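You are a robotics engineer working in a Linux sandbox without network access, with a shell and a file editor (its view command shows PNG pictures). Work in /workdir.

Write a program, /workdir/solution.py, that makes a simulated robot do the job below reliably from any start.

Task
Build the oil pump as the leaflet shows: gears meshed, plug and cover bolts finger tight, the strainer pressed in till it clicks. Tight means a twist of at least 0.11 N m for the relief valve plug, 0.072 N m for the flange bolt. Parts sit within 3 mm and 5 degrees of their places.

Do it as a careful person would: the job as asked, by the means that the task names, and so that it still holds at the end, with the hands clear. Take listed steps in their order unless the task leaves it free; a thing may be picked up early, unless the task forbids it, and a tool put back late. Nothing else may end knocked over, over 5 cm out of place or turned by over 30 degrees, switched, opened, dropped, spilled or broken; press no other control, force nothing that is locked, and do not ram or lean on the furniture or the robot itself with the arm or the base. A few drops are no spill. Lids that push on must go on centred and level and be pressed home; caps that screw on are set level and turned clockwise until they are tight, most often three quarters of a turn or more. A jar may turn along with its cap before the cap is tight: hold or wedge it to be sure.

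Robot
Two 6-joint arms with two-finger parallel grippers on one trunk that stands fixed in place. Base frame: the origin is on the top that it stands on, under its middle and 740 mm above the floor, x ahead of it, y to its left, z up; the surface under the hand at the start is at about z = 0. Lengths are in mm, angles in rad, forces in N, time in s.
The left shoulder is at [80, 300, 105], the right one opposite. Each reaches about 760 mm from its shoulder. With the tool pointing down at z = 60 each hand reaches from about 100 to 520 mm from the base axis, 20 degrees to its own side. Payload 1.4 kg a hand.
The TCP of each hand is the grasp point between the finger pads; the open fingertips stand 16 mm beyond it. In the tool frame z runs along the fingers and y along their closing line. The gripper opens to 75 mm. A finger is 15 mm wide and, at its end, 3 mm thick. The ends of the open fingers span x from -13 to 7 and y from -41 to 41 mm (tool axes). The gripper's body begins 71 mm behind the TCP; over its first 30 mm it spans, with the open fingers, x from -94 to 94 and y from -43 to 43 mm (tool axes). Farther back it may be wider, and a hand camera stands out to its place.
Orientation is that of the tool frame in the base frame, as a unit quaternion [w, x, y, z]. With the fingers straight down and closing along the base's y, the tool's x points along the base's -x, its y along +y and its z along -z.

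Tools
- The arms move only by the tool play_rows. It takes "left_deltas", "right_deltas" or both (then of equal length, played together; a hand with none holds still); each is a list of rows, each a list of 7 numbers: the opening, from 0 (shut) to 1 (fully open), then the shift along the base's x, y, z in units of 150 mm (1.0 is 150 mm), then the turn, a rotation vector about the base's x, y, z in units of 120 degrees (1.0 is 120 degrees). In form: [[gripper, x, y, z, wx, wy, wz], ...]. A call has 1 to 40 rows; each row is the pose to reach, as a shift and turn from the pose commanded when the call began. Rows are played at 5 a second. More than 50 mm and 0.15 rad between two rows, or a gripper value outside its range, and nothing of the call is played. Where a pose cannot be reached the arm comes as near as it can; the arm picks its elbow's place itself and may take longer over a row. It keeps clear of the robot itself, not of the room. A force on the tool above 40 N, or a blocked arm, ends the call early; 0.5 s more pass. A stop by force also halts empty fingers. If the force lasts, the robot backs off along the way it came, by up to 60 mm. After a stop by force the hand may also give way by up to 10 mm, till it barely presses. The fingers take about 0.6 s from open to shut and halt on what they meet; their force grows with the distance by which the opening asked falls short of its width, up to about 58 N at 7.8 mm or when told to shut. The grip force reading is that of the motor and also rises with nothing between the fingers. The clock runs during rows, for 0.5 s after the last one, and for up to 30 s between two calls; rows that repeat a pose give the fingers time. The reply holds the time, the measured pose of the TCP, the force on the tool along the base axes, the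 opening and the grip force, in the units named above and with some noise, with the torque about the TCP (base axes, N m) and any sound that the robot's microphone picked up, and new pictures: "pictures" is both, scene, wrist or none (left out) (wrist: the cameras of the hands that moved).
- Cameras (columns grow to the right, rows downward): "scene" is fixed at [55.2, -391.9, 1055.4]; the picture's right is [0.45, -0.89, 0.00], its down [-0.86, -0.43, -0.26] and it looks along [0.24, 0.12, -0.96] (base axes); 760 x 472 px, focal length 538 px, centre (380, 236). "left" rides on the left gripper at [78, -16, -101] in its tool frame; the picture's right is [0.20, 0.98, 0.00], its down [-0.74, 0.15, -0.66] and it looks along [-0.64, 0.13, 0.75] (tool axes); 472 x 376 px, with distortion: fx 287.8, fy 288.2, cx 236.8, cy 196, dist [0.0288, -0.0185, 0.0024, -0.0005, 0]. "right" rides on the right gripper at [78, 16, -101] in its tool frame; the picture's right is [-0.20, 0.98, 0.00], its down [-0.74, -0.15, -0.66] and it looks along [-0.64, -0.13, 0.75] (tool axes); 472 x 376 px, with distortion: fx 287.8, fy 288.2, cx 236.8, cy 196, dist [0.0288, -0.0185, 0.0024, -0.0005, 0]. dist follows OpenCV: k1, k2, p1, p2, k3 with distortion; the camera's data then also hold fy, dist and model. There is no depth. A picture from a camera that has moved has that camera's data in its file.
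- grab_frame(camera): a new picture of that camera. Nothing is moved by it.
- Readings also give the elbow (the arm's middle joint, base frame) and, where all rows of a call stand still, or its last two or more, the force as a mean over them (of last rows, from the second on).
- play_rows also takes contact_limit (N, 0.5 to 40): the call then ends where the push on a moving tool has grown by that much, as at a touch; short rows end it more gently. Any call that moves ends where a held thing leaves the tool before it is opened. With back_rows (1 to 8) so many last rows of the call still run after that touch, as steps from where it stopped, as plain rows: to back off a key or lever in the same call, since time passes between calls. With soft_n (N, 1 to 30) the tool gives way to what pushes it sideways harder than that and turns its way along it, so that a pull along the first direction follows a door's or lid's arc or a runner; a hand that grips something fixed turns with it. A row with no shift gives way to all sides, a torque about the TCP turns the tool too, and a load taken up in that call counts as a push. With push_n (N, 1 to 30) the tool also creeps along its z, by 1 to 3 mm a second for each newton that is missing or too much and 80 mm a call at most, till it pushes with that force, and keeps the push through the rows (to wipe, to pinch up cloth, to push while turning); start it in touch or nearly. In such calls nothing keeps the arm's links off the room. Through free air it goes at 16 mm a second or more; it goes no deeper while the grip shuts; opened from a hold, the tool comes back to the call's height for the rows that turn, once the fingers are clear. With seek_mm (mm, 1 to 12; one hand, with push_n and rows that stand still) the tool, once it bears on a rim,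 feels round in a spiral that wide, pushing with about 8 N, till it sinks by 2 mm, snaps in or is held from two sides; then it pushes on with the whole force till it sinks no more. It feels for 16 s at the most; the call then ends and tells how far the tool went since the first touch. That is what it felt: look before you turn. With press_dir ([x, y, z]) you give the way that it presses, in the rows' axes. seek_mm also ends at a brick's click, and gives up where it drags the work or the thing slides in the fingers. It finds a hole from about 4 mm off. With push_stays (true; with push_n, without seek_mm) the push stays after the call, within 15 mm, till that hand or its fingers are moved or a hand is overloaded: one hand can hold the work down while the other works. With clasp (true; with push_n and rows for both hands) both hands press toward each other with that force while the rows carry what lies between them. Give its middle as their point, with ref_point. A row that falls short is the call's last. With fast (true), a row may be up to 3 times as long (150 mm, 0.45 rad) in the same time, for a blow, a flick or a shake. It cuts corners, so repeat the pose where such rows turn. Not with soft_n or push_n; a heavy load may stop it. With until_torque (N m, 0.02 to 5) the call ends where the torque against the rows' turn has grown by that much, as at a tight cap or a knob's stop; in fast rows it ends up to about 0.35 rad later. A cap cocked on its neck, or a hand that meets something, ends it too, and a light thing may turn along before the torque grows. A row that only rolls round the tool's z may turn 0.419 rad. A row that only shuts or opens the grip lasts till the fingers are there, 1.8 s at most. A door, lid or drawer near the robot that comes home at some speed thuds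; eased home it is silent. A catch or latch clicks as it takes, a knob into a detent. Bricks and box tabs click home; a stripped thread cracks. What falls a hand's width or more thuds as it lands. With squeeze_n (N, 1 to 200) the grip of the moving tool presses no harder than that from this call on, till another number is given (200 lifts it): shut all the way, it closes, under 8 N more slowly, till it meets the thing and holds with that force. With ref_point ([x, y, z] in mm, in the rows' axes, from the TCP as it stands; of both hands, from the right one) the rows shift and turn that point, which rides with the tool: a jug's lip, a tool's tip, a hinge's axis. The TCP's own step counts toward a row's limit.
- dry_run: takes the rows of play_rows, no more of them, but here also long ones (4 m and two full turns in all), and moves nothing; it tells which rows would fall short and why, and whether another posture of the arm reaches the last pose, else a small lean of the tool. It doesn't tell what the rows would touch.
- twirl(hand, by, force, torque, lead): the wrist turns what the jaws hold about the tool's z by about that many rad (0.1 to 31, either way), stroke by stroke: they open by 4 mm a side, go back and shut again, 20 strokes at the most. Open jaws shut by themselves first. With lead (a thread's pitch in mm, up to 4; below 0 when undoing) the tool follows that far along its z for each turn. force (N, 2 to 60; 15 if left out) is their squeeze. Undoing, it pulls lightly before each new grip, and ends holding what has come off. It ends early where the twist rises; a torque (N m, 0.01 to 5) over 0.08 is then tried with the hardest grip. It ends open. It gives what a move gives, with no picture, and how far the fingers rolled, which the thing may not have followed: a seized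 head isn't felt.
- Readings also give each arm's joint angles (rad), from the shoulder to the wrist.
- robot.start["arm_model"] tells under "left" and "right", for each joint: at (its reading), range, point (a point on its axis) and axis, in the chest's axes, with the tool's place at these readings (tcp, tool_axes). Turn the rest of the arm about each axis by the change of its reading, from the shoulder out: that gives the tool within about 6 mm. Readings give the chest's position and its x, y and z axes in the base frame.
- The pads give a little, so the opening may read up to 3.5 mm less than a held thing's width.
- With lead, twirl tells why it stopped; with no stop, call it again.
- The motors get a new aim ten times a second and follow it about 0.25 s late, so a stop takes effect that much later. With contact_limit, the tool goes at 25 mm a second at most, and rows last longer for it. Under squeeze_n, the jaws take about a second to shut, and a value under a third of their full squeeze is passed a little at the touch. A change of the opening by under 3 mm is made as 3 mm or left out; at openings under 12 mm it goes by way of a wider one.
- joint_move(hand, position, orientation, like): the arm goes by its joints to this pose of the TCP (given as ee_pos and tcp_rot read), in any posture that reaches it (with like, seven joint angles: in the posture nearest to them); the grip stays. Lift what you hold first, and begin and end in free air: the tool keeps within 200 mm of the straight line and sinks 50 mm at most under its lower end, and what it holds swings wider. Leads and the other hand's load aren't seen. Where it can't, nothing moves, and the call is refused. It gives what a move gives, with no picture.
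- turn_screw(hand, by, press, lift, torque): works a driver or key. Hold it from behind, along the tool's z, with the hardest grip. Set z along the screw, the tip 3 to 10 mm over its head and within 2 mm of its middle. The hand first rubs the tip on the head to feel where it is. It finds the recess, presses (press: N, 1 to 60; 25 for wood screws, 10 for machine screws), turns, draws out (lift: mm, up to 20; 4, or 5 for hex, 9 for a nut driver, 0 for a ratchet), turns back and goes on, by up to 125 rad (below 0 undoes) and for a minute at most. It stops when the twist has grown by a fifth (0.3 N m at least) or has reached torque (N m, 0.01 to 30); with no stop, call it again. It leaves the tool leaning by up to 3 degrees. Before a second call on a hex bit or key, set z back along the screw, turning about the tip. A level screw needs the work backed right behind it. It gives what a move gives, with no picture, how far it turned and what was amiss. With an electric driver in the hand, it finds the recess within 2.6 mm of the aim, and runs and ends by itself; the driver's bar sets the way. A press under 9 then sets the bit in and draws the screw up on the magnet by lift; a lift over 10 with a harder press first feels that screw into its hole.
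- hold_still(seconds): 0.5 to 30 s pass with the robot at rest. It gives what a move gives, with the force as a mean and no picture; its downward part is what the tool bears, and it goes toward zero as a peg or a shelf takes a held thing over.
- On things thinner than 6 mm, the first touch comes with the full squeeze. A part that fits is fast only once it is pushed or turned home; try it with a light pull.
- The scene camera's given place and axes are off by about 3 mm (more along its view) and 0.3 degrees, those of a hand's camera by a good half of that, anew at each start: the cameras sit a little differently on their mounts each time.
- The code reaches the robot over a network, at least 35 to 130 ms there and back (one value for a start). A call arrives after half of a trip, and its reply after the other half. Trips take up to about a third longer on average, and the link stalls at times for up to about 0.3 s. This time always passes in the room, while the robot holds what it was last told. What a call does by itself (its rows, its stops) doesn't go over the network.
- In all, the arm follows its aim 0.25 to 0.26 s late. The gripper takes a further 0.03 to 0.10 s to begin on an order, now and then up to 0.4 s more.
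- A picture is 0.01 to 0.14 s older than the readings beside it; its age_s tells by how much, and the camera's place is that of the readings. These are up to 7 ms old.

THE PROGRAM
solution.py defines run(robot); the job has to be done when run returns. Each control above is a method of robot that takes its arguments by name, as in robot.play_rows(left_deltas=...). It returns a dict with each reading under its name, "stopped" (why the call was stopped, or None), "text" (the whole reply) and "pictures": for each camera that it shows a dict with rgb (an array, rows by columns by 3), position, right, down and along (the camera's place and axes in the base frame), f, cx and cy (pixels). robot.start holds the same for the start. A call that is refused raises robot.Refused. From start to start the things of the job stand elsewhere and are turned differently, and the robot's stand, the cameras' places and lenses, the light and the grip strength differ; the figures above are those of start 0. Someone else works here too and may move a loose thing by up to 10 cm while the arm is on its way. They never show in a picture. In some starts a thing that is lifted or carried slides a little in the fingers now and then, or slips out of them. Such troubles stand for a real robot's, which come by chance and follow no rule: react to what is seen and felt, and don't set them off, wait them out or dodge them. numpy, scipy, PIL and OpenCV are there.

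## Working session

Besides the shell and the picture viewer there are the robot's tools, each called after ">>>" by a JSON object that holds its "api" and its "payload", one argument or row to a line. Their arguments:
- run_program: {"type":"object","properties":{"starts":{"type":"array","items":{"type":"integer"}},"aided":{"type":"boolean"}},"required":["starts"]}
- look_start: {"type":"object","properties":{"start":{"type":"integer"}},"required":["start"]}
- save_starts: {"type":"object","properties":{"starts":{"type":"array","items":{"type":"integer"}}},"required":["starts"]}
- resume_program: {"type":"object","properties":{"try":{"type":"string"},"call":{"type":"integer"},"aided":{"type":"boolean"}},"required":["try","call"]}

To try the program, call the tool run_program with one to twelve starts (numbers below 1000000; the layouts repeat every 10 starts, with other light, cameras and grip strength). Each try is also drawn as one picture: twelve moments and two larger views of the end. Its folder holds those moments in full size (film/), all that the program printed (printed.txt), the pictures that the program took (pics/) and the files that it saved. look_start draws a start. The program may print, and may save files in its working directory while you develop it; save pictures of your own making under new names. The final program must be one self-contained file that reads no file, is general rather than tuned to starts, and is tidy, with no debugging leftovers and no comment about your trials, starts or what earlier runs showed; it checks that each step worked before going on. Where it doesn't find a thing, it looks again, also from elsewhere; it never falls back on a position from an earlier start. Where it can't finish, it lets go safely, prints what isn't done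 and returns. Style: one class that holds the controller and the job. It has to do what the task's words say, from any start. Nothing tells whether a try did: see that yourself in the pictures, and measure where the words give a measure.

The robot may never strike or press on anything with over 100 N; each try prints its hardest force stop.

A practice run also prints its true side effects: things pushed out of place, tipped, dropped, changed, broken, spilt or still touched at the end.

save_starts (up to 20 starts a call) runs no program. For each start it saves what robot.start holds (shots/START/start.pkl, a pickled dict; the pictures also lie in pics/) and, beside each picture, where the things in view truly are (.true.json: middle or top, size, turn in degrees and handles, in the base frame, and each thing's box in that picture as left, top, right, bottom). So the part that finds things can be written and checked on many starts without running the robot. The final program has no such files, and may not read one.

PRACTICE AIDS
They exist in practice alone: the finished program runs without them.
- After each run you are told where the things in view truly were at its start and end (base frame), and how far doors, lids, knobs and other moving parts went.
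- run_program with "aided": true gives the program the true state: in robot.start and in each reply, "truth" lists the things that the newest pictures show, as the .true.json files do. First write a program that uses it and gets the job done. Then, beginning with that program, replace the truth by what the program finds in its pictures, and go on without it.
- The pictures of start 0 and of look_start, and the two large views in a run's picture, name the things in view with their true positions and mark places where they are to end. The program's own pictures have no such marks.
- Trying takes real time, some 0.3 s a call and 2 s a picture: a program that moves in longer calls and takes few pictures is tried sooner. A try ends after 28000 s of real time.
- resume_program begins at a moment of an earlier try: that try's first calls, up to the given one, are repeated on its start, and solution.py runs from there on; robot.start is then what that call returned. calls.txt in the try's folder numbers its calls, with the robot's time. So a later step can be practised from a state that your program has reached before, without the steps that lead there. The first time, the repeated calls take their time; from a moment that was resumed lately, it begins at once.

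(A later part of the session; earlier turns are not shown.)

```bash
cd /workdir/dev; cat m6_screw.py m7_all.py; cat x18.py devlog.py
```

```text
    # ------------------------------------------------------------ screwing

    def see_cover(self):
        """Measures how far the cover is turned in the play of its dowels; the bolts draw it into line."""
        cover, pivot, fits = self.part("cover"), np.mean(DOWEL_HOLES, axis=0), []
        for turn in rad(np.arange(-2.1, 2.2, 0.7)):
            cover["at"] = flat(*pivot, DECK, turn) @ flat(*-pivot)
            where, share = self.match(self.view, "pump", self.stands["pump"], 1.5, STEADY)
            fits.append((share - abs(turn), cover["at"], where))
        _, cover["at"], self.stands["pump"] = max(fits, key=lambda fit: fit[0])
        self.note("cover", np.degrees(yaw_of(cover["at"])), np.array([fit[0] * 100 for fit in fits]))

    def round_head(self, part, angles):
        """Upright tool pose(s) on a screw's head, turned by angles from the arm's plane."""
        head = self.where(part) @ pose(grip_axis(part["kind"]))
        return pose(head[:3, 3]) @ heading(self.bearing(head) + angles) @ pose([-1.5, 0, -16])

    def roll(self, part):
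        """The angle of round_head at which the hand stands."""
        return wrap(yaw_of(self.tool()) + np.pi - self.bearing(self.where(part)))

    def wind_back(self, part):
        """Turns the open fingers back to a pair of flats, measures the head and shuts the fingers on it."""
        def flats(limit):
            return limit - (limit + self.bearing(self.where(part)) - yaw_of(self.where(part))) % (np.pi / 3)

        start, now = flats(rad(100)), self.roll(part)
        self.grip(1.16 * GRIPS[part["kind"]][0] + 9)
        self.glide(self.round_head(part, np.linspace(now, start, 2 + int(abs(start - now) / 0.115))[1:]), look=True)
        self.see("pump", 3, part)
        self.see_part(part, [0.2, 0.2, 1.0, 0.002, 0.002, 1], grid([0], [0], [0], [0], [0], np.linspace(-0.5, 0.5, 13)))
        goal = self.round_head(part, flats(min(start + rad(30), rad(106))))
        miss = twist(inv(goal) @ self.tool())
        if norm(miss * [0.6, 0.5, 1, 0, 0, 12]) > 1.4:
            self.settle(goal, 1.5, step=20)
        self.grip(0)
        return miss

    def turn_head(self, part, by, step, **limits):
        """Turns the gripped head clockwise. Returns how far it went."""
        before, start = self.roll(part), self.tool_at(self.aim)
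        angles = np.r_[np.linspace(0, by, 2 + int(by / step))[1:], by, by]
        axis, lead = self.where(part)[:3, 3], THREADS[part["kind"]][0] / (2 * np.pi)
        self.steer(flat(*axis[:2], axis[2] - lead * angles, -angles) @ pose(-axis) @ start, TIP, 0, **limits)
        turned = before - self.roll(part)
        part["at"] = part["at"] @ flat(0, 0, -lead * turned, -turned)
        return turned

    def stroke_head(self, part, frictions):
        """One stroke of the hand. Tells whether the screw is now tight."""
        end, wanted = rad(-88), THREADS[part["kind"]][1]
        self.turn_head(part, self.roll(part) - end, 0.14, until_torque=0.17)
        if not self.state["stopped"]:
            frictions.append(self.state["right_wrist_torque"][2])
            return False
        width, grown = self.width(), []
        while self.roll(part) > end and len(grown) < 40:
            self.turn_head(part, rad(10 if len(grown) > 2 and grown[-1] < 0.1 else 4), 0.1)
            grown.append(self.state["right_wrist_torque"][2] - np.median(frictions or [0.1]))
            self.note("twist", grown[-1], self.width())
            if grown[-1] > wanted or (max(grown) > 0.2 and self.width() > width + 0.5):
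                return True
        return False

    def tighten(self, part, home):
        """Screws a plug or bolt down, stroke by stroke, till it is tight."""
        kind, frictions, top = part["kind"], [], part["at"][2, 3]
        self.travel(pose([0, 0, 18]) @ self.round_head(part, 0), 1.16 * GRIPS[kind][0] + 9)
        self.settle(self.round_head(part, 0), 2)
        for count in range(24):
            miss = self.wind_back(part)
            height, width = part["at"][2, 3], self.width()
            need(count < 6 or height < top - 1.2 or height < home + 2.2, f"the {kind} has not caught its thread")
            tight = self.stroke_head(part, frictions)
            self.note("stroke", count, height, width, miss, frictions[-1:], self.state["right_force"])
            if tight and height < home + 2.2:
                self.turn_head(part, rad(-3), 0.1)
                self.let_go(part, "pump", part["at"])
                return
        self.let_go(part, "pump", part["at"])
        need(False, f"the {kind} does not get tight")

    # ------------------------------------------------------------ the whole job

    def is_home(self, part, rest):
        """Tells whether a part is in its seat on the pump: down to a height, or for the strainer, clicked in."""
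        seated = part["on"] == "pump" and not part["loose"]
        return seated and (self.clicked if part["kind"] == "strainer" else part["at"][2, 3] < rest + 2.5)

    def place(self, part, axis, mouth, release, home):
        """Brings a part from wherever it is into its seat."""
        kind = part["kind"]
        seat = self.seat_for(kind, axis, release)
        for _ in range(4):
            station = None if part["on"] == "hand" else self.take(part, seat)
            if station is None:
                break
            self.set_down(part, station)
            self.hunt(part, [])
        need(part["on"] == "hand", f"no grip on the {kind} suits its seat")
        seat = self.insert(part, seat, mouth - release)
        if kind == "strainer":
            self.press_home(part, seat, mouth - release)
        rest = release if kind in THREADS else home
        self.let_go(part, "pump", pose([0, 0, rest - mouth]) @ seat)
        if not self.in_hole(part):
            self.lose(part)
        need(self.is_home(part, rest), f"the {kind} is not home")

    def attempt(self, part, axis, mouth, release, home):
        """Carries a step of the leaflet on from wherever its part is."""
        kind = part["kind"]
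        if part["on"] is None:
            self.hunt(part, [("pump", self.seat_for(kind, axis, home), mouth)] + part["holes"])
        if not self.is_home(part, release if kind in THREADS else home):
            self.clicked = False
            self.place(part, axis, mouth, release, home)
        if kind in ("cover", "bolt"):
            self.see_cover()
        if kind in THREADS:
            self.tighten(part, home)

    def fit(self, kind, *seat):
        """One step of the leaflet; what goes wrong in it is made good, a few times over."""
        part = next(part for part in self.parts if part["kind"] == kind and part["on"] != "pump")
        self.shunned = []
        for again in range(7):
            try:
                if again:
                    self.back_off(again % 3 == 0)
                return self.attempt(part, *seat)
            except (RuntimeError, self.robot.Refused) as trouble:
                self.note("TROUBLE", trouble)
                need(again < 6, trouble)
                self.shunned.append(self.tool())
                if part["on"] == "pump" or (part["loose"] and part["on"] in self.stands):
                    part.update(on=None, at=self.where(part))

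    def back_off(self, empty):
        """Gets the hand clear of whatever it was working on; if so told, it lays its load down."""
        held = [part for part in self.parts if part["on"] == "hand"]
        if not held:
            self.grip(max(self.width() + 9, self.opening))
        self.rise(30, 4, 0.7)
        if held and empty:
            self.set_down(held[0])

    def build(self):
        left = list(STEPS)
        try:
            self.park_left()
            self.survey()
            while left:
                self.fit(*left[0])
                left.pop(0)
        except (RuntimeError, self.robot.Refused) as trouble:
            print(f"Gave up: {trouble}. Not done: {', '.join(step[0] for step in left)}.")
        try:
            self.back_off(True)
            self.travel(pose([*self.hub + [230, -40], 190]) @ heading(0, rad(10)), 75)
        except (RuntimeError, self.robot.Refused) as trouble:
            print(f"The hand may not be clear: {trouble}.")


def run(robot):
    PumpBuilder(robot).build()
import os, random
START=int(os.getcwd().split('start')[-1]) if 'start' in os.getcwd() else 0
EARLY=[(k,1) for k in range(9)]
LATE=[(6,0),(7,0),(8,0),(13,1),(9,1),(10,1),(11,1),(12,1)]
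class Dropper(Logged):
    armed=None; cap=2000
    def play_rows(s, **k):
        f=Logged.__getattr__(s,'play_rows'); rows=k.get('right_deltas'); held=[p for p in s.job.parts if p['on']=='hand']
        if s.armed is None or not held or rows is None: return f(**k)
        if s.armed>=len(rows): s.armed-=len(rows); return f(**k)
        n=s.armed; s.armed=None; rows=[list(r) for r in (rows+rows[-1:]*2)[:n+2]]
        for r in rows[n:]: r[0]=min(1,(held[0]['width']+12)/75)
        f(right_deltas=rows,pictures='none'); r=dict(f(right_deltas=[[0]*7],pictures=k['pictures'])); r['stopped']='the held thing left the tool'
        s.job.state=r; s.job.note('DROPPED',n,s.job.where(held[0])[:3,3]); return r
class Drop(Dev):
    def tighten(s, part, home): pass
    def build(s):
        s.park_left(); s.survey(); plan=LATE if START%2 else EARLY
        if plan is LATE: plan=plan[:3]+plan[4:]+plan[3:4]
        for k,drop in plan:
            part=s.some(STEPS[k][0]); s.robot.armed=random.Random(START*20+k).randint(8,62) if drop else None
            try: s.fit(*STEPS[k])
            except RuntimeError as e:
                s.note('TROUBLE','GAVE UP',e,s.true()); s.robot.armed=None; s.back_off(True)
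                if k in (1,8): break
                s.parts=[p for p in s.parts if p is not part]; s.stands.pop(part['kind'],None)
def run(robot):
    L=Dropper(robot); L.job=j=Drop(L); guarded(L, j.build)

import pickle, time, sys, traceback, copy
np.set_printoptions(suppress=True, linewidth=200, precision=1)
class Logged:
    def __init__(s, robot): s.r = robot; s.log = []; s.start = robot.start; s.Refused = robot.Refused; s.out = open('notes.txt', 'w'); s.fits = []; s.base = 0
    def __getattr__(s, name):
        def f(**k):
            r = getattr(s.r, name)(**k); s.log.append((name, k, r))
            if r.get('time_s', 0) > getattr(type(s), 'cap', 3300): raise TimeoutError('cap')
            if r.get('stopped'): print(f'   [{len(s.log)}] STOP', r['stopped'][:90], file=s.out)
            if 'out of reach' in r['text']: print(f'   [{len(s.log)}] REACH', r['text'].split('out of reach')[1][40:140], file=s.out)
            if r.get('heard'): print(f'   [{len(s.log)}] HEARD', r['heard'], file=s.out)
            return r
        return f
    def save(s):
        s.out.close()
        for _, _, r in s.log:
            for p in (r.get('pictures') or {}).values(): p['rgb'] = cv2.imencode('.png', p['rgb'])[1]
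        pickle.dump((s.start, s.log), open('log.pkl', 'wb')); pickle.dump(s.fits, open('fits.pkl', 'wb'))
def fmt(x):
    if isinstance(x, np.ndarray) and x.shape == (6,): return str(x * [1,1,1,57.3,57.3,57.3] + 0)
    return f'{x:.2f}' if isinstance(x, float) else str(x)
TN = {'drive gear': 'drive', 'bolt': 'flange'}
class Dev(PumpBuilder):
    def note(s, *w):
        if isinstance(w[-1], tuple): w = w[:-1]
        if w[0] in ('see', 'part', 'MOVED', 'spied', 'closer', 'pinned'): s.robot.fits.append((len(s.robot.log), w[:3], s.snapshot()))
        if w[0] in ('sunk', 'seated', 'proud', 'shut', 'stroke', 'hover', 'spied', 'closer', 'pinned'): w = w + (s.true(),)
        print(f'[{len(s.robot.log)}|{s.state["time_s"]:.0f}]', *map(fmt, w), file=s.robot.out, flush=True)
    def true(s):
        at = s.tool()[:3, 3]; T = [t for r in [x[2] for x in s.robot.log if x[2].get('pictures')][-1:] for t in r.get('truth', []) if TN.get(s.kind, s.kind) in t['name']]
        t = min(T, key=lambda t: norm(t['centre'] - at), default=None)
        return t and f"T{[int(x) for x in t['centre'][:2]]} z{[int(x) for x in t['foot_top_z']]} y{t['yaw']:.0f} t{t['tilt']}"
    def snapshot(s): return copy.deepcopy({k: v for k, v in s.__dict__.items() if k not in ('robot', 'state', 'view')})
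    def keep(s, name):
        pickle.dump(s.snapshot(), open(name + '.state', 'wb')); print('KEPT', name, 'after call', len(s.robot.log), file=s.robot.out)
    @classmethod
    def back(c, L, path):
        s = c.__new__(c); s.__dict__.update(pickle.load(open('/workdir/runs/' + path + '.state', 'rb'))); s.robot = L; s.state = L.start; s.view = None; return s
    def some(s, kind, on=None): return next(p for p in s.parts if p['kind'] == kind and (p['on'] != 'pump' if on is None else p['on'] == on))
    def fit(s, *step):
        s.kind = step[0]; k = sum(p['on'] == 'pump' for p in s.parts); s.keep(f's{k}'); s.note('=====', step[0]); return PumpBuilder.fit(s, *step)
def guarded(L, f):
    try: f(); print('END', L.log[-1][2].get('time_s'))
    except Exception as e: traceback.print_exc(file=L.out); print('FAILED', len(L.log), repr(e))
    finally: L.save()
```

```bash
cd /workdir/dev; sed -n 275,325p m4_job.py; cat n.sh sm.sh; ./n.sh 029_14 55 118 'see\|part' | cut -c1-170 | head -70
```

```text
    def grip(self, opening, **options):
        self.play(self.aim[None], opening, **options)

    def pace(self, way, stride=44):
        """Rows that go smoothly through closely spaced joint readings."""
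        tools = forward(self.chain, way)[0]
        steps = difference(tools[1:], tools[:-1])
        ticks = np.r_[0, np.cumsum(np.max([norm(steps[:, :3], axis=1) / stride, norm(steps[:, 3:], axis=1) / 0.13,
                                           abs(np.diff(way, axis=0)).max(1) / 0.16], axis=0))]
        at = ticks[-1] * (1 - np.cos(np.linspace(0, np.pi, 3 + int(ticks[-1] * np.pi / 2))[1:])) / 2
        return np.stack([np.interp(at, ticks, joint) for joint in way.T], 1)

    def lifted(self, angles, lifts):
        """Joint readings with the tool so much higher; it leans if it has to."""
        goals = flat(0, 0, lifts) @ self.tool_at(angles)
        return inverse(self.chain, goals, angles, self.offsets, LEVER * [1, 1, 1, 0.2, 0.2, 0.2])[0]

    def travel(self, goal, opening=None, **options):
        """Moves to a tool pose, no higher over whatever is in the way than it has to."""
        change, width = self.solve(goal)[0] - self.aim, max(self.opening, opening or 0)
        count = 5 + int(norm(difference(goal, self.tool_at(self.aim)) * LEVER) / 18)
        even, lifts, best = np.linspace(0, 1, count), np.r_[0:60:10, 60:181:15], np.inf
        for swing in (even, even ** 3, 1 - (1 - even) ** 3):
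            level = self.aim + np.c_[swing, np.tile(even[:, None], 5)] * change
            room = self.room(self.lifted(level, lifts[:, None]), width)
            heights = lifts[(lifts[:, None] + 8 * np.maximum(16 - room, 0) + 30 * np.maximum(-room, 0)).argmin(0)]
            along = np.r_[0, np.cumsum(norm(np.diff(self.tool_at(level)[:, :3, 3], axis=0), axis=1))]
            heights = (heights - 0.6 * abs(along - along[:, None])).max(1)
            heights = np.minimum(np.maximum.accumulate(heights), np.maximum.accumulate(heights[::-1])[::-1])
            legs = np.linspace(0, 1, 5)[:-1]
            way = self.lifted(np.r_[[level[0]] * 4, level, [level[-1]] * 4],
                              np.r_[legs * heights[0], heights, legs[::-1] * heights[-1]])
            cost = heights.max() + 10 * np.maximum(12 - self.room(way[4:-4], width), 0).sum()
            if cost < best - 20:
                best, path = cost, way
            if best < 100:
                break
        arrived = self.play(self.pace(path, 30 if self.pieces("hand") else 44), opening, **options)
        need(arrived or (opening == 75 and not self.state["stopped"]), "the hand met something")

    def line(self, goal, step):
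        """Tool poses on the straight way to a goal."""
        start = self.tool_at(self.aim)
        change = difference(goal, start)
        shares = np.linspace(0, 1, 2 + int(norm(change * LEVER) / step))[1:, None]
        return pose(start[:3, 3] + shares * change[:3], shares * change[3:]) @ pose(-start[:3, 3]) @ start

    def steer(self, goals, pivot, rocking, **options):
        """Follows tool poses while rocking about a point on the tool, which keeps the joints from sticking."""
        sizes = np.broadcast_to(rocking, len(goals)) * (-1) ** np.arange(len(goals))
        turns = np.outer(sizes, carry(flat(0, 0, 0, self.bearing(goals[0])), [ROCKING])[0])
#!/bin/bash
# n.sh run from to [grep -v pattern]
grep -v -E "^KEPT|${4:- see | part }" /workdir/runs/${1/_/_start}/notes.txt | awk -F'[][|]' -v a=$2 -v b=$3 '$2+0>=a && $2+0<=b' | sed -E 's/\|[0-9]+\]/]/; s/ +/ /g; s/\[ /[/g; s/\. / /g; s/-0 /0 /g; s/ \]/]/g' | cut -c1-130
#!/bin/bash
# sm.sh run starts... : one-line story per start
r=$1; shift
for s in "$@"; do echo -n "--- $s: "; ./n.sh ${r}_$s 0 9999 | grep -E "TROUBLE|=====|DROPPED|STOP|Error" | sed -E 's/ T\[.*//; s/ TROUBLE( the)?/ !/; s/ DROPPED.*/ DROP/; s/ =====/=/; s/ STOP.*force.*/ FORCE/; s/ STOP.*held.*/ SLIP/; s/^ *\[//; s/\]//' | grep -v "is lost" | cut -c1-46 | awk -F'[ =]' '{k=$0; sub(/^[0-9]+/,"",k); if(k==p){c++} else {if(c)printf "(+%d)",c; c=0; printf "; %s",$0}; p=k} END{if(c)printf "(+%d)",c; print ""}'; done
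[55] DROPPED 1 [170.1 -96.9 43.2]
[55] TROUBLE the drive gear is lost
[58] see parts block 0.60 [2 1.1 -0.3 0.6 -0.3 -0.2]
[58] see parts block 0.60 [2 1.1 -0.3 0.6 -0.3 -0.2]
[58] see parts block 0.88 [0 0 0.1 0.6 -0.2 0]
[58] part drive gear 0.13 [-0.5 0.1 -0.5 0 0 -1.2] 177
[58] seated 0.13 [-0.4 0.1 -0.5 0 0 -1.2] T[148, -121] z[14, 68] y-43 t90
[58] part drive gear 0.12 [-0.2 0.1 3.1 0 0 9.9] 176
[58] seated 0.12 [-0.1 0.1 3.1 0 0 9.9] T[148, -121] z[14, 68] y-43 t90
[59] see parts block 0.88 [-1.9 -1.7 -0.3 0.3 0.1 -0.1]
[60] see parts block 0.76 [0.4 1.4 0.3 0.9 0.7 0.3]
[61] see parts block 0.79 [1.9 1.5 0.1 1.1 0 -0.6]
[61] pinned 1.06 [-51.9 19.6 41.6 89.2] T[148, -121] z[14, 68] y-43 t90
[62] see parts block 0.84 [-2.4 -2.5 -0.5 0.5 0.2 0.2]
[62] grip drive gear -40.00 0 2 63.69 8.03 False
[64] see parts block 0.73 [1.9 3 0.9 1.3 0.3 -0.2]
 [66] REACH 4 (row 4: the arm would meet the robot's body; short by 5.0 mm and 0.035 rad)
[66] TROUBLE the hand met something
[69] see parts block 0.57 [-1.9 -2.9 -1.3 0.3 0 0.4]
[69] see parts block 0.57 [-1.9 -2.9 -1.3 0.4 0 0.4]
[69] see parts block 0.86 [0 0 0 0.3 0.2 0]
[69] part drive gear 0.21 [0.1 -0.1 -0.2 0 0 11.7] 166
[69] seated 0.21 [0.1 -0.1 -0.2 0 0 11.7] T[148, -121] z[14, 68] y-43 t90
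[69] part drive gear 0.21 [0.1 -0.1 -0.4 0 0 11.8] 166
[69] seated 0.21 [0.1 -0.1 -0.4 0 0 11.8] T[148, -121] z[14, 68] y-43 t90
[70] see parts block 0.86 [0 0.4 0.5 0.4 0.1 0.1]
[71] see parts block 0.77 [0.9 1.1 0.2 0.9 0.6 0.2]
[72] see parts block 0.66 [0 -0.4 -1.2 0.5 0.5 -0.5]
[72] pinned 1.09 [-52 19.5 41.6 89.9] T[148, -121] z[14, 68] y-43 t90
[73] see parts block 0.84 [-0.3 -1.3 0.6 0.3 0.2 0.1]
[73] grip drive gear -40.00 0 3 80.29 24.63 False
[75] see parts block 0.67 [1.2 3 1.6 1.4 0.5 -0.3]
 [76] REACH 3 (row 3: the arm would meet the robot's body; short by 3.0 mm and 0.017 rad)
[76] TROUBLE the hand met something
[79] see parts block 0.56 [-1.1 -2.9 -1.6 0.4 0 0.2]
[79] see parts block 0.57 [-1.1 -2.9 -1.6 0.4 -0.1 0.2]
[79] see parts block 0.88 [0 0 0 0.3 0.1 -0.1]
[79] part drive gear 0.22 [0.2 0.4 1.3 0 -0.1 8] 175
[79] seated 0.22 [0.3 0.4 1.3 0 -0.1 8] T[148, -121] z[14, 68] y-43 t90
[79] part drive gear 0.22 [0 0.3 2.2 0 -0.1 8] 177
[79] seated 0.22 [0.1 0.3 2.2 0 -0.1 8] T[148, -121] z[14, 68] y-43 t90
[80] see parts block 0.88 [-0.2 0.3 0.3 0.4 0.2 0]
[81] see parts block 0.78 [0.2 0.8 0.7 0.7 0.6 0.4]
[82] see parts block 0.69 [0 0.2 -1.5 0.6 0.6 -0.5]
[82] pinned 1.11 [-51.9 19.4 41.5 89.8] T[148, -121] z[14, 68] y-43 t90
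[83] see parts block 0.83 [-0.6 -1 0.7 0.4 0.2 0.3]
[83] grip drive gear -40.00 0 3 94.80 39.15 False
[85] see parts block 0.66 [1.4 2.7 1.3 1.4 0.5 -0.2]
 [86] REACH 4 (row 4: the arm would meet the robot's body; short by 6.0 mm and 0.017 rad)
[86] TROUBLE the hand met something
[89] see parts block 0.55 [-0.9 -3 -1.5 0.1 0.1 0.1]
[89] see parts block 0.55 [-0.9 -3 -1.5 0.1 0.1 0.1]
[89] see parts block 0.86 [0 0 0 0.2 0.2 0]
[89] part drive gear 0.18 [-0.1 -0.5 -1.2 0 -0.1 14.8] 167
[89] seated 0.18 [0 -0.5 -1.2 0 -0.1 14.8] T[148, -121] z[14, 68] y-43 t90
[89] part drive gear 0.20 [0 -0.2 -2.2 0 0 14.9] 168
[89] seated 0.20 [0 -0.2 -2.2 0 0 14.9] T[148, -121] z[14, 68] y-43 t90
[90] see parts block 0.89 [-0.2 0.4 0.2 0.4 0.2 -0.1]
[91] see parts block 0.78 [0.1 0.4 0.4 0.8 0.8 0.3]
[92] see parts block 0.69 [0.4 0.2 -1.2 0.4 0.6 -0.3]
[92] pinned 1.14 [-52 19.5 41.5 89.8] T[148, -121] z[14, 68] y-43 t90
[93] see parts block 0.83 [0.1 -1.3 0.9 0.3 0.1 0.1]
[93] grip drive gear -40.00 0 3 110.77 55.12 False
[95] see parts block 0.71 [-0.4 3.9 1.3 1.4 0.5 0.1]
 [96] REACH 4 (row 4: the arm would meet the robot's body; short by 6.0 mm and 0.017 rad)
[96] TROUBLE the hand met something
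[99] see parts block 0.56 [0.1 -3.3 -1.9 0.3 0.2 -0.1]
[99] see parts block 0.56 [0.1 -3.3 -1.9 0.3 0.2 -0.1]
[99] see parts block 0.87 [0 0 0 0.3 0.2 0]
[99] part drive gear 0.20 [0.5 -0.7 0.2 0.1 0 10.7] 173
```

```bash
cd /workdir/dev; ./n.sh 029_56 163 290 '] see\|] part' | cut -c1-170 | head -90
```

```text
[163] DROPPED 15 [369.3 -107.1 86.5]
[163] TROUBLE the dowel is lost
[166] see pump 0.83 [1.6 -1.3 0.2 0.1 -0.2 0]
[166] see pump 0.86 [0 0 0 0.1 -0.2 0]
[166] part dowel 0.23 [0.1 0 -0.7 0 0 0] 23
[166] seated 0.23 [0.1 0 -0.7 0 0 0] None
[166] part dowel 0.33 [0 0 11.2 0 0 0] 46
[166] seated 0.33 [0 0 11.2 0 0 0] None
[167] see pump 0.80 [-1 1.3 -0.1 0.2 0 0.1]
[168] see pump 0.77 [1.2 -1 0.2 0.1 -0.1 -0.1]
[169] see pump 0.77 [0.2 1.7 0.3 0.3 -0.1 -0.1]
[169] pinned 0.26 [-15.1 34.2 73 73.7] None
[170] spied 0 0.76 [409.2 -147.1 70.4 -132.4 90] T[336, -92] z[6, 20] y37 t90
[171] closer 0.46 [419.2 -160.7 70.1 154.4 90] None
[172] see pump 0.84 [-0.5 -1.7 -0.6 0 -0.2 0]
[173] see pump 0.79 [0.4 -0.4 0.3 0.1 -0.2 -0.1]
[174] see pump 0.71 [0.4 1.5 0.1 0.2 -0.1 -0.2]
[174] pinned 0.23 [21.5 33.1 74.1 77.7] None
[175] spied 1 0.45 [367.1 -118.2 70.3 -28.8 90] None
[176] spied 2 0.46 [368.5 -110.2 70.3 -130.4 90] T[336, -92] z[6, 20] y37 t90
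[177] spied 3 0.47 [368.3 -120.8 70.1 149.5 90] None
[178] spied 4 0.58 [317.7 -128.2 70.1 45.6 90] T[336, -92] z[6, 20] y37 t90
[179] closer 0.77 [320.9 -105.9 44.2 -136.7 90] None
[180] see pump 0.80 [-2.2 -1.9 -0.9 0 0.1 0.2]
[181] see pump 0.78 [1.2 1.5 1 0.3 -0.3 0.4]
[182] see pump 0.79 [0.4 -0.2 -0.1 0.5 0 -0.6]
[182] pinned 0.35 [-58.1 -12.1 46.9 29.5] T[336, -92] z[6, 20] y37 t90
[183] spied 5 0.56 [357.3 -97.4 70.3 -40.9 90] T[336, -92] z[6, 20] y37 t90
[184] spied 6 0.61 [324.7 -103.9 44.1 137 90] T[138, -150] z[14, 34] y-41 t0
[185] closer 0.58 [336.3 -87.3 6.2 -53.3 90] T[336, -92] z[6, 20] y37 t90
[186] see pump 0.80 [-1.3 -1 1.4 -0.1 -0.2 0.6]
[187] see pump 0.82 [0.8 1.3 -0.8 0.5 -0.1 -0.4]
[188] see pump 0.72 [-0.5 0.8 -0.2 0.4 -0.1 0.5]
[188] pinned 0.70 [-52.1 20.8 13.8 90.2] T[336, -92] z[6, 20] y37 t90
[189] see pump 0.87 [1.3 -1.9 -0.3 0.2 -0.1 -0.3]
[189] grip dowel 70.00 0 10 397.17 359.83 90.00
 [190] STOP stopped in row 34 (right hand): the force on the tool passed its limit at 40 N (the readin
[190] TROUBLE the hand met something
[193] spied 0 0.76 [409.5 -144 70.2 75.9 90] T[336, -92] z[6, 20] y37 t90
[194] closer 0.44 [407.7 -144 70.2 -27.4 90] None
[195] see pump 0.77 [-0.5 0.7 -0.2 0.2 -0.2 -0.2]
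[196] see pump 0.80 [0 -1.1 -0.5 0 -0.1 0]
[197] see pump 0.72 [0.6 2.2 0.6 0.2 -0.1 -0.1]
[197] pinned 0.27 [11.1 24 76.2 77.8] None
[198] spied 1 0.49 [386.4 -127.2 70.2 56.1 90] T[336, -92] z[6, 20] y37 t90
[199] spied 2 0.53 [410.2 -154.7 70.2 132.3 90] None
[200] spied 3 0.47 [401.2 -142 70.2 151.8 90] T[336, -92] z[6, 20] y37 t90
[201] spied 4 0.90 [415.4 -162.4 70.2 134.8 90] None
[202] closer 0.41 [395.6 -139.1 70.3 39.8 90] None
[203] see pump 0.78 [-2.1 0.2 -0.4 0.1 -0.1 0.4]
[204] see pump 0.81 [1.5 -1.9 0.1 0.1 -0.1 -0.3]
[205] see pump 0.76 [0.8 1.6 0.4 0.2 -0.1 -0.2]
[205] pinned 0.32 [-5 26.6 73.5 83.1] None
[206] spied 5 0.82 [350.9 -102.8 70.2 -51.6 90] T[138, -150] z[14, 34] y-41 t0
[207] closer 0.57 [320.5 -117 70.5 44.5 90] None
[208] see pump 0.85 [-1.6 0.5 -0.6 0.5 0 0.5]
[209] see pump 0.83 [-0.2 -0.4 0.7 0.5 0.1 -0.2]
[210] see pump 0.79 [1.4 -0.6 -0.1 0.5 0 -0.3]
[210] pinned 0.32 [-53.3 -35.5 58.5 68.6] T[336, -92] z[6, 20] y37 t90
[211] spied 6 0.54 [317.9 -108.7 44.3 44.8 90] T[336, -92] z[6, 20] y37 t90
[212] spied 7 0.54 [369.9 -130.5 70 -47.3 90] None
[213] spied 8 0.33 [318.4 -104.2 44.3 43.4 90] T[336, -92] z[6, 20] y37 t90
[214] spied 9 0.51 [371.5 -125.8 70.3 -47.1 90] T[138, -150] z[14, 34] y-41 t0
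[215] spied 10 0.62 [338.7 -41.5 -1.7 -160 90] None
[216] closer 0.65 [341.8 -56.9 6.3 2.8 0] T[336, -92] z[6, 20] y37 t90
[217] see pump 0.87 [-1.7 -2 1.2 0.1 -0.1 0.2]
[218] see pump 0.87 [0.1 2.9 -0.8 0.6 0 0]
[219] see pump 0.79 [0.7 0 0 0.4 -0.1 0.2]
[219] pinned 0.67 [-71.7 22.9 13.3 85.9] T[336, -92] z[6, 20] y37 t90
[220] see pump 0.69 [-0.2 0.1 0 0.5 -0.1 0]
[220] grip dowel 0.00 0 0 402.45 400.00 False
[220] TROUBLE the dowel is out of reach
[223] spied 0 0.44 [400.9 -141.9 70.1 -28.6 90] T[336, -92] z[6, 20] y37 t90
[224] spied 1 0.50 [366.2 -119.2 70.2 -28.1 90] None
[225] spied 2 0.68 [357.1 -99 70.4 135.8 90] T[336, -92] z[6, 20] y37 t90
[226] closer 0.91 [320.4 -116.6 70.5 -136 90] None
[227] see pump 0.85 [-0.2 -0.3 -0.8 0.5 -0.1 0]
[228] see pump 0.85 [0.8 -0.3 0 0.3 0.1 -0.2]
[229] see pump 0.80 [0.6 0 0.5 0.6 0 -0.1]
[229] pinned 0.35 [-62.2 -10 53.9 66.4] T[336, -92] z[6, 20] y37 t90
[230] spied 3 0.45 [409.4 -152.6 70.2 134.8 90] None
[231] spied 4 0.62 [350.9 -104.6 70.2 -48.1 90] T[138, -150] z[14, 34] y-41 t0
[232] closer 0.83 [319.6 -117.7 70.5 -135.7 90] None
[233] see pump 0.84 [-1.7 0.3 -0.5 0.5 -0.1 0.2]
[234] see pump 0.84 [1 -1.1 0.1 0.3 0 -0.3]
[235] see pump 0.81 [0.8 0 0.7 0.5 0 -0.2]
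[235] pinned 0.32 [-64.9 -6 46.2 18.5] T[336, -92] z[6, 20] y37 t90
[236] spied 5 0.71 [414.1 -220.6 6.3 133 90] None
[237] closer 0.74 [424.7 -221.3 6.1 -174.9 90] None
[238] see pump 0.71 [-2.7 -0.7 -2.4 -0.3 0.1 0.5]
```

```bash
cd /workdir/dev; ./n.sh 029_56 272 290 '] see\|] part' | cut -c1-170 | head -40; echo; ./n.sh 029_12 140 225 | grep -v "spied\|closer" | cut -c1-140 | head -80;  ./n.sh 029_12 340 999 | grep -v "spied\|closer" | tail -20; cat /workdir/runs/029_start12/printed.txt | tail -5
```

```text
[277] see pump 0.72 [-0.3 0.7 -1.3 0 0.1 -0.1]
[277] shut 11.10 57.20 [3 -0.1 -4.3 -0.3 0.5 0] None
 [278] STOP stopped in row 12 (right hand): the force on the tool passed its limit at 40 N (the readin
[279] part dowel 0.78 [-0.2 0.5 0 0 0.1 0.1] 18
 [280] STOP stopped in row 3 (right hand): the force on the tool passed its limit at 40 N (the reading
[280] TROUBLE the hand met something
 [281] STOP stopped in row 8 (right hand): the force on the tool passed its limit at 40 N (the reading
 [282] STOP stopped in row 5 (right hand): the force on the tool passed its limit at 41 N (the reading
[282] TROUBLE the hand met something
 [283] STOP stopped in row 8 (right hand): the force on the tool passed its limit at 40 N (the reading
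 [284] STOP stopped in row 6 (right hand): the force on the tool passed its limit at 40 N (the reading
[284] TROUBLE the hand met something
[284] TROUBLE GAVE UP the hand met something None
 [285] STOP stopped in row 7 (right hand): the force on the tool passed its limit at 40 N (the reading
 [286] STOP stopped in row 6 (right hand): the force on the tool passed its limit at 40 N (the reading

[140] shut 21.00 54.30 [-0.7 0 -0.8 0.1 -0.3 -0.3] T[440, -354] z[17, 37] y-29 t0
[144] DROPPED 7 [420.7 -244.3 91.2]
[144] TROUBLE the plug is lost
[149] grip plug -140.00 0 22 127.54 81.22 110.00
[153] TROUBLE the hand rests on something
[160] pinned 1.10 [141.4 -7.3 20.3 178.5] T[459, -258] z[0, 20] y-40 t180
[161] grip plug -130.00 0 10 145.66 113.55 110.00
 [164] STOP stopped in row 8 (right hand): the force on the tool passed its limit at 40 N (the reading
[164] TROUBLE the hand met something
[169] grip plug -140.00 0 22 152.33 105.99 110.00
[173] TROUBLE the hand rests on something
[178] grip plug -140.00 0 22 169.05 122.69 110.00
[181] TROUBLE the hand rests on something
[186] grip plug -140.00 0 20 176.47 130.07 110.00
[189] TROUBLE the hand rests on something
[196] pinned 1.12 [142.1 -8 20.2 177.1] T[459, -258] z[0, 20] y-40 t180
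[197] grip plug -140.00 0 16 171.01 124.47 110.00
[200] TROUBLE the hand rests on something
[200] TROUBLE GAVE UP the hand rests on something T[459, -258] z[0, 20] y-40 t180
[202] ===== dowel
[203] grip dowel 0.00 0 10 0.31 0.15 False
[207] shut 8.80 54.20 [0.3 -0.2 -0.3 0 -0.1 -0.2] T[133, -80] z[14, 34] y-75 t0
[211] DROPPED 1 [141 -69.7 49.8]
[211] TROUBLE the dowel is lost
[214] seated 0.30 [-0.2 0.7 -1.5 0 0 0] T[132, -82] z[19, 34] y-40 t86
[214] seated 0.24 [0.3 -0.6 12.2 0 0 0] T[132, -82] z[19, 34] y-40 t86
[217] pinned 1.16 [-40.5 -39.6 28.2 96.6] T[132, -82] z[19, 34] y-40 t86
[218] grip dowel -30.00 1 4 17.18 4.19 6.00
 [219] STOP stopped in row 18 (right hand): the force on the tool passed its limit at 61 N (the readin
 [219] REACH 18 (row 18: the arm would meet the robot's body; short by 3.0 mm and 0.0 rad)
[219] TROUBLE the hand met something
[222] seated 0.33 [-0.3 0.4 0.3 0 0 0] T[132, -82] z[19, 34] y-40 t86
[222] seated 0.32 [-0.4 0.6 9.3 0 0 0] T[132, -82] z[19, 34] y-40 t86
[225] pinned 1.08 [-40.3 -39.2 27.9 96.5] T[146, -128] z[14, 34] y-75 t0
[340] hover [-0.6 -3 1.6 -0.7 0.2 0.2] T[362, -154] z[81, 109] y-45 t1
[342] DROPPED 7 [354.2 -149.9 84.2]
[342] TROUBLE the cover is lost
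[345] seated 1.01 [0 0 0 0 0 -0.1] None
[345] seated 1.01 [0 0 0 0 0 -0.1] None
[345] cover -0.00 [59.6 68.3 83.6 88.8 82.6 65.2 55.3]
END 1253.6
```

```bash
cd /workdir/dev; ./n.sh 029_56 262 278 'xxxx' | cut -c1-140 | tail -14; cat ov.py | head -30; ls /workdir/runs/029_start56 /workdir/runs/029_start56/film; grep -n "^ *2[78][0-9]\b" /workdir/runs/029_start56/calls.txt | cut -c1-200 | tail -14
```

```text
[262] see pump 0.82 [-0.6 0.3 0 -0.3 0 0.4]
[262] pinned 0.92 [114.7 55.8 -6.9 7.7] None
[263] see pump 0.86 [0.5 -0.4 0 0.1 -0.1 -0.3]
[263] grip dowel -6.00 0 4 64.61 57.97 False
[265] see pump 0.74 [-1.1 0.3 0.3 -0.2 0 0.4]
[277] see pump 0.72 [-0.3 0.7 -1.3 0 0.1 -0.1]
[277] shut 11.10 57.20 [3 -0.1 -4.3 -0.3 0.5 0] None
 [278] STOP stopped in row 12 (right hand): the force on the tool passed its limit at 40 N (the readin
# usage: ov.py out cols scale [crop] run:call ...
from lib import *
import sys
out,cols,sc=sys.argv[1],int(sys.argv[2]),float(sys.argv[3]); A=sys.argv[4:]; crop=A[0]=='crop'; ims=[]
for a in A[crop:]:
    r,n=a.split(':'); r=r.replace('_','_start')
    for k in n.split(','):
        j=moment(r,int(k)); im=overlay(j,j.view,sc)
        im=np.ascontiguousarray(im[int(70*sc):int(240*sc),int(165*sc):int(305*sc)] if crop else im[:int(320*sc)])
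        cv2.putText(im,f'{r[:3]}_{r[9:]}:{k}',(3,12),0,.45,(255,255,0)); ims.append(im)
save(out,tile(ims,cols))
/workdir/runs/029_start56:
calls.txt
film
film.png
fits.pkl
log.pkl
notes.txt
pics
printed.txt
s0.state
s1.state
s2.state
s3.state
s4.state
s5.state
s6.state
solution.py

/workdir/runs/029_start56/film:
00_0s.png
01_41s.png
02_92s.png
03_124s.png
04_177s.png
05_256s.png
06_365s.png
07_528s.png
08_743s.png
09_875s.png
10_1027s.png
11_1189s.png
273:273 1161.8 s play_rows
274:274 1164.4 s play_rows
275:275 1167.0 s play_rows
276:276 1169.5 s play_rows
277:277 1170.9 s play_rows
278:278 1173.9 s play_rows
279:279 1175.5 s play_rows
280:280 1176.7 s play_rows
281:281 1178.8 s play_rows
282:282 1180.4 s play_rows
283:283 1183.2 s play_rows
284:284 1185.1 s play_rows
285:285 1187.0 s play_rows
286:286 1188.8 s play_rows
```

View /workdir/runs/029_start56/film/11_1189s.png

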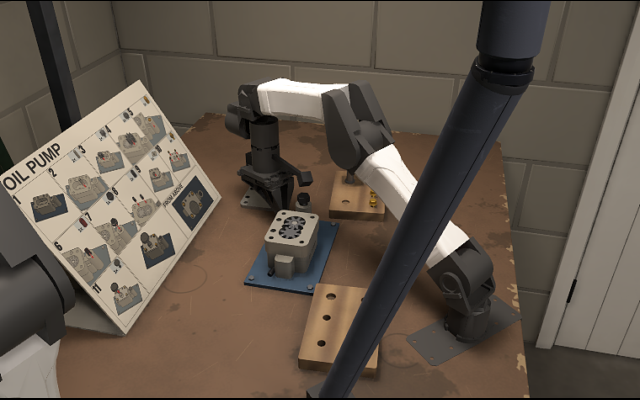

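```bash
cd /workdir/dev; sed -n 60,211p m1_shapes.py
```

```text
    outline, top = (disc(across / np.sqrt(3), corners=6) for across in (flats, flats - 2 * bevel))
    shoulder = high - bevel
    return [prism(outline, low, shoulder), rim(outline, low, 1.5), rim(outline, shoulder, 1.5), rim(top, high, 1.5)]


def paint(colour, places, z):
    return {"spots": level(np.array(places, float), z), "colour": colour}


def moved(pieces, where):
    """The pieces of a shape, put at a pose."""
    out = [dict(piece) for piece in pieces]
    for piece in out:
        for key in piece.keys() & {"corners", "points", "side", "spots"}:
            piece[key] = carry(where, piece[key])
        if "along" in piece:
            piece["along"] = piece["along"] @ where[:3, :3].T
        if "faces" in piece:
            piece["faces"] = piece["faces"] @ inv(where)
    return out


def bulk(pieces):
    """Only the solids of a shape."""
    return [piece for piece in pieces if "corners" in piece]


def shape(pieces):
    """Gathers pieces into the arrays that matching and clearance work on."""
    def pile(rows, *size):
        return np.concatenate([np.zeros((0,) + size)] + list(rows))

    solids = [p["faces"] for p in bulk(pieces)]
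    painted = [p for p in pieces if "spots" in p]
    return {"points": pile((p["points"] for p in pieces if "points" in p), 3),
            "along": pile((p["along"] for p in pieces if "points" in p), 3),
            "sides": [(p["side"], p["radius"]) for p in pieces if "side" in p],
            "spots": pile((p["spots"] for p in painted), 3),
            "colours": pile((np.tile(p["colour"], (len(p["spots"]), 1)) for p in painted), 2),
            "inside": pile((0.7 * p["corners"][::4] + 0.3 * p["corners"].mean(0) for p in bulk(pieces)), 3),
            "solids": [p["corners"] for p in bulk(pieces)], "faces": pile(solids, 4),
            "firsts": np.cumsum([0] + [len(faces) for faces in solids])[:-1]}


PITCH = 2 * np.pi / 8
TOOTH = [(10.9, 2.5), (14.0, 2.86), (16.2, 2.63), (18.0, 1.9), (20.1, 0.78)]


def gear(low, high):
    """Eight teeth, the first of them along x."""
    flank = np.array(TOOTH)
    tooth = np.r_[flank * [1, -1], flank[::-1]]
    teeth = [carry(flat(0, 0, 0, k * PITCH), level(tooth, 0))[:, :2] for k in range(8)]
    tips = [outline[4:6].mean(0) for outline in teeth]
    return ([prism(outline, low, high) for outline in teeth]
            + [prism(disc(11.1, corners=16), low, high), rim(np.concatenate(teeth), high, 1.6),
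               rim(np.concatenate(teeth), low, 2.4), paint(GREY, disc(9, corners=8), high)]
            + [stroke([(*tip, low + 2), (*tip, high - 2)], 3) for tip in tips])


BOLT_HOLES = [(40, 28), (-40, -28), (40, -28), (-40, 28)]
DOWEL_HOLES = [(-18, 31), (18, 31)]
DRIVE_AXIS, IDLER_AXIS, TOWER, BOSS = (-16.17, 0), (16.17, 0), (82, 0), (0, -16)
FLOOR, DECK, LID, BOSS_TOP, BLOCK_TOP = 46.0, 72.0, 8.2, 26.0, 22.0
FLANGE = slab(-52, 52, -40, 40, 12.3)

# Each part has its origin in the middle of its underside.
PARTS = {
    "spindle": rod(5.96, 0.8, 42.1) + [rim(disc(5), 43, 1.5)] + [paint(GREY, disc(3, corners=3), 43)],
    "drive gear": rod(5.96, 0.5, 28, rims=(0,)) + gear(28.2, 53.6),
    "idler gear": gear(0.2, 25.8) + [rim(disc(6.3), 25.8, 1.5), paint(BENCH, disc(36, corners=8), 0)],
    "plunger": rod(7.85, 1, 7) + rod(6.4, 7, 15, rims=()) + rod(7.85, 15, 21) + [paint(BRASS, disc(3, corners=6), 22)],
    "spring": rod(6.8, 1.0, 24.6) + [paint(RED, disc(5, corners=6), 24)],
    "plug": rod(7.9, 0.4, 8, rims=(0,)) + nut(22.1, 8.5, 20, 0.9) + [paint(GREY, disc(5, corners=3), 20)],
    "dowel": rod(5, 0.9, 19.4) + [paint(GREY, disc(1.5, corners=2), 20)],
    "cover": ([prism(FLANGE, 0, LID), rim(FLANGE, LID, 4), rim(FLANGE, 0.2, 6), rim(disc(8.1, *BOSS), BOSS_TOP - 1.0),
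               paint(GREY, slab(-28, 28, -28, 14, 14)[::2], LID), paint(BENCH, slab(-68, 68, -56, 56, 40)[::2], 0)]
              + rod(13.7, LID, BOSS_TOP - 0.4, *BOSS)
              + [rim(disc(4.4, *at), LID) for at in BOLT_HOLES] + [rim(disc(5.2, *at), LID) for at in DOWEL_HOLES]),
    "bolt": (rod(3.9, 0.4, 16, rims=(0,)) + rod(8.25, 16.3, 18.4) + nut(13.1, 18.4, 26, 0.7)
             + [paint(BRASS, disc(3, corners=4), 25)]),
    "strainer": (rod(8, 0.5, 13.7, rims=(0,)) + rod(11.7, 13.7, 18.2) + rod(8, 18.2, 49, rims=(1,))
                 + rod(28.7, 60, 70, rims=(1,))
                 + [hull(np.r_[level(disc(8.2, corners=16), 49), level(disc(28.7, corners=16), 60)]),
                    rim(disc(25.6), 70, 3), rim(disc(28.7), 60, 3), paint(GREY, disc(18, corners=8), 70)]),
}

PLATE = slab(-94.9, 124.4, -64.6, 64.6)
BODY = ([prism(PLATE, 0, 7.8), rim(PLATE, 7.8, 6), prism(slab(-54, 54, -42, 42, 12), 8, FLOOR),
         prism(slab(-73, -50, -19, 19), 8, 48), prism(slab(50, 70, -15, 15), 8, 60),
         rim(disc(8.3, *TOWER), 71.6), paint(BLUE, slab(-84, 114, -55, 55, 10)[::2], 8),
         paint(GREY, disc(12, *TOWER, 4), DECK)]
        + [prism(slab(*wall), FLOOR, DECK) for wall in
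           ((-44, 44, 20, 40), (-44, 44, -40, -20), (37, 52, -32, 32), (-52, -37, -32, 32))]
        + rod(15.85, 32, 71.6, *TOWER, rims=(1,)))
OPEN_DECK = ([rim(FLANGE, DECK, 4), paint(GREY, slab(-45, 45, -33, 33, 25)[::2], DECK)]
             + [stroke(level(disc(20.43, corners=40, phase=np.pi)[8:33] * [side, 1] + [side * 16.17, 0], DECK), 2.5)
                for side in (1, -1)]
             + [rim(disc(4.21, *at), DECK) for at in BOLT_HOLES] + [rim(disc(5.1, *at), DECK) for at in DOWEL_HOLES])
# The seam under the cover hardly shows, so this band hides it.
SEAM = [prism(slab(-52.8, 52.8, -40.8, 40.8, 12.5), DECK - 1, DECK + 1)]

BLOCK_OUTLINE = slab(-85, 85, -58, 58, 4)
BLOCK = [prism(BLOCK_OUTLINE, 0, BLOCK_TOP), rim(BLOCK_OUTLINE, BLOCK_TOP, 4),
         paint(WOOD, grid((-75, -25, 28, 75), (-49, 0, 49)), BLOCK_TOP)]
# What stands in each block: the part, its place and the radius of its hole.
STOCK = {
    "parts block": [("spindle", (5, 28, 8), 6.5), ("drive gear", (-50, 28, 6), 6.5), ("plunger", (55, 28, 14), 8.5),
                    ("spring", (55, -30, 12), 7.5), ("dowel", (-50, -30, 14), 5.5), ("dowel", (0, -30, 14), 5.5)],
    "bolt block": ([("plug", (-50, 25, 17), 8.5), ("strainer", (35, 22, 9), 8.5)]
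                   + [("bolt", (x, -33, 12), 4.5) for x in (-60, -20, 20, 60)]),
}

SHEET = np.array([(-210, -96, 0), (210, -96, 0), (210, 56, 265), (-210, 56, 265)])
LEAFLET = [hull(np.r_[SHEET, [(-210, 96, 0), (210, 96, 0)]]), stroke(np.r_[SHEET, SHEET[:1]], 8),
           paint(BENCH, [(-230, -96), (230, -96)], 0)]

STANDS = {block: BLOCK + [rim(disc(radius, *place[:2]), BLOCK_TOP) for _, place, radius in STOCK[block]]
          for block in STOCK}
STANDS.update(pump=BODY, leaflet=LEAFLET)
MAST = [prism(disc(55, corners=12), 0, 60), prism(disc(35, corners=12), 60, 600)]

# One finger in tool axes, its pad at y = 0: for each z, its back edge and its thickness.
FINGER = np.array([(16, -2, 2.0), (12.5, -7.5, 2.7), (6, -13, 4.0), (0, -16, 5.3), (-8, -19, 6.7),
                   (-34, -42, 17.0), (-52, -66, 25.0), (-72, -90, 25.0)])
FRONT = 6.8


def gripper(width):
    """The fingers at an opening, and the rails behind them."""
    pieces = [prism(slab(-94, 16, -48, 48), -100, -64), prism(slab(-20, 20, -width / 2 - 28, 36 - width / 2), -80, -58)]
    for side in (1, -1):
        corners = np.array([[(x, side * (width / 2 + y), z) for x in (FRONT, back) for y in (0, thick)]
                            for z, back, thick in FINGER])
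        pieces += [hull(corners[:5].reshape(-1, 3)), hull(corners[4:].reshape(-1, 3)),
                   stroke(corners[:6, 1], 1.5), stroke(corners[:5, 2], 2), stroke(corners[0, :2], 1, 4)]
    return pieces


def hand_balls():
    """Balls that stand for the shut hand: centre, radius, and the share of the opening by which each moves out."""
    depths = np.r_[16, 13, 10, 6, 0:-73:-8]
    backs, thicks = (np.interp(-depths, -FINGER[:, 0], FINGER[:, k]) for k in (1, 2))
    fingers = [(x, side * y, z, max(0, -z / 12), side / 2) for z, back, thick in zip(depths, backs, thicks)
               for x in np.linspace(back, FRONT, 4) for y in (0, thick) for side in (1, -1)]
    body = grid(np.linspace(-78, 0, 4), np.linspace(-35, 35, 4), [-84], [26], [0])
    heel = [(-84, side * y, -58, 14, side / 2) for y in (5, 28) for side in (1, -1)]
    camera = grid([25, 50, 78], [16], [-102], [22], [0])
    return np.r_[fingers, body, heel, camera]


HAND = hand_balls()
```

```bash
cd /workdir/dev; python3 ov.py a.png 3 1.0 029_56:260,261,262 029_12:160,161,218
```

```text
(no output)
```

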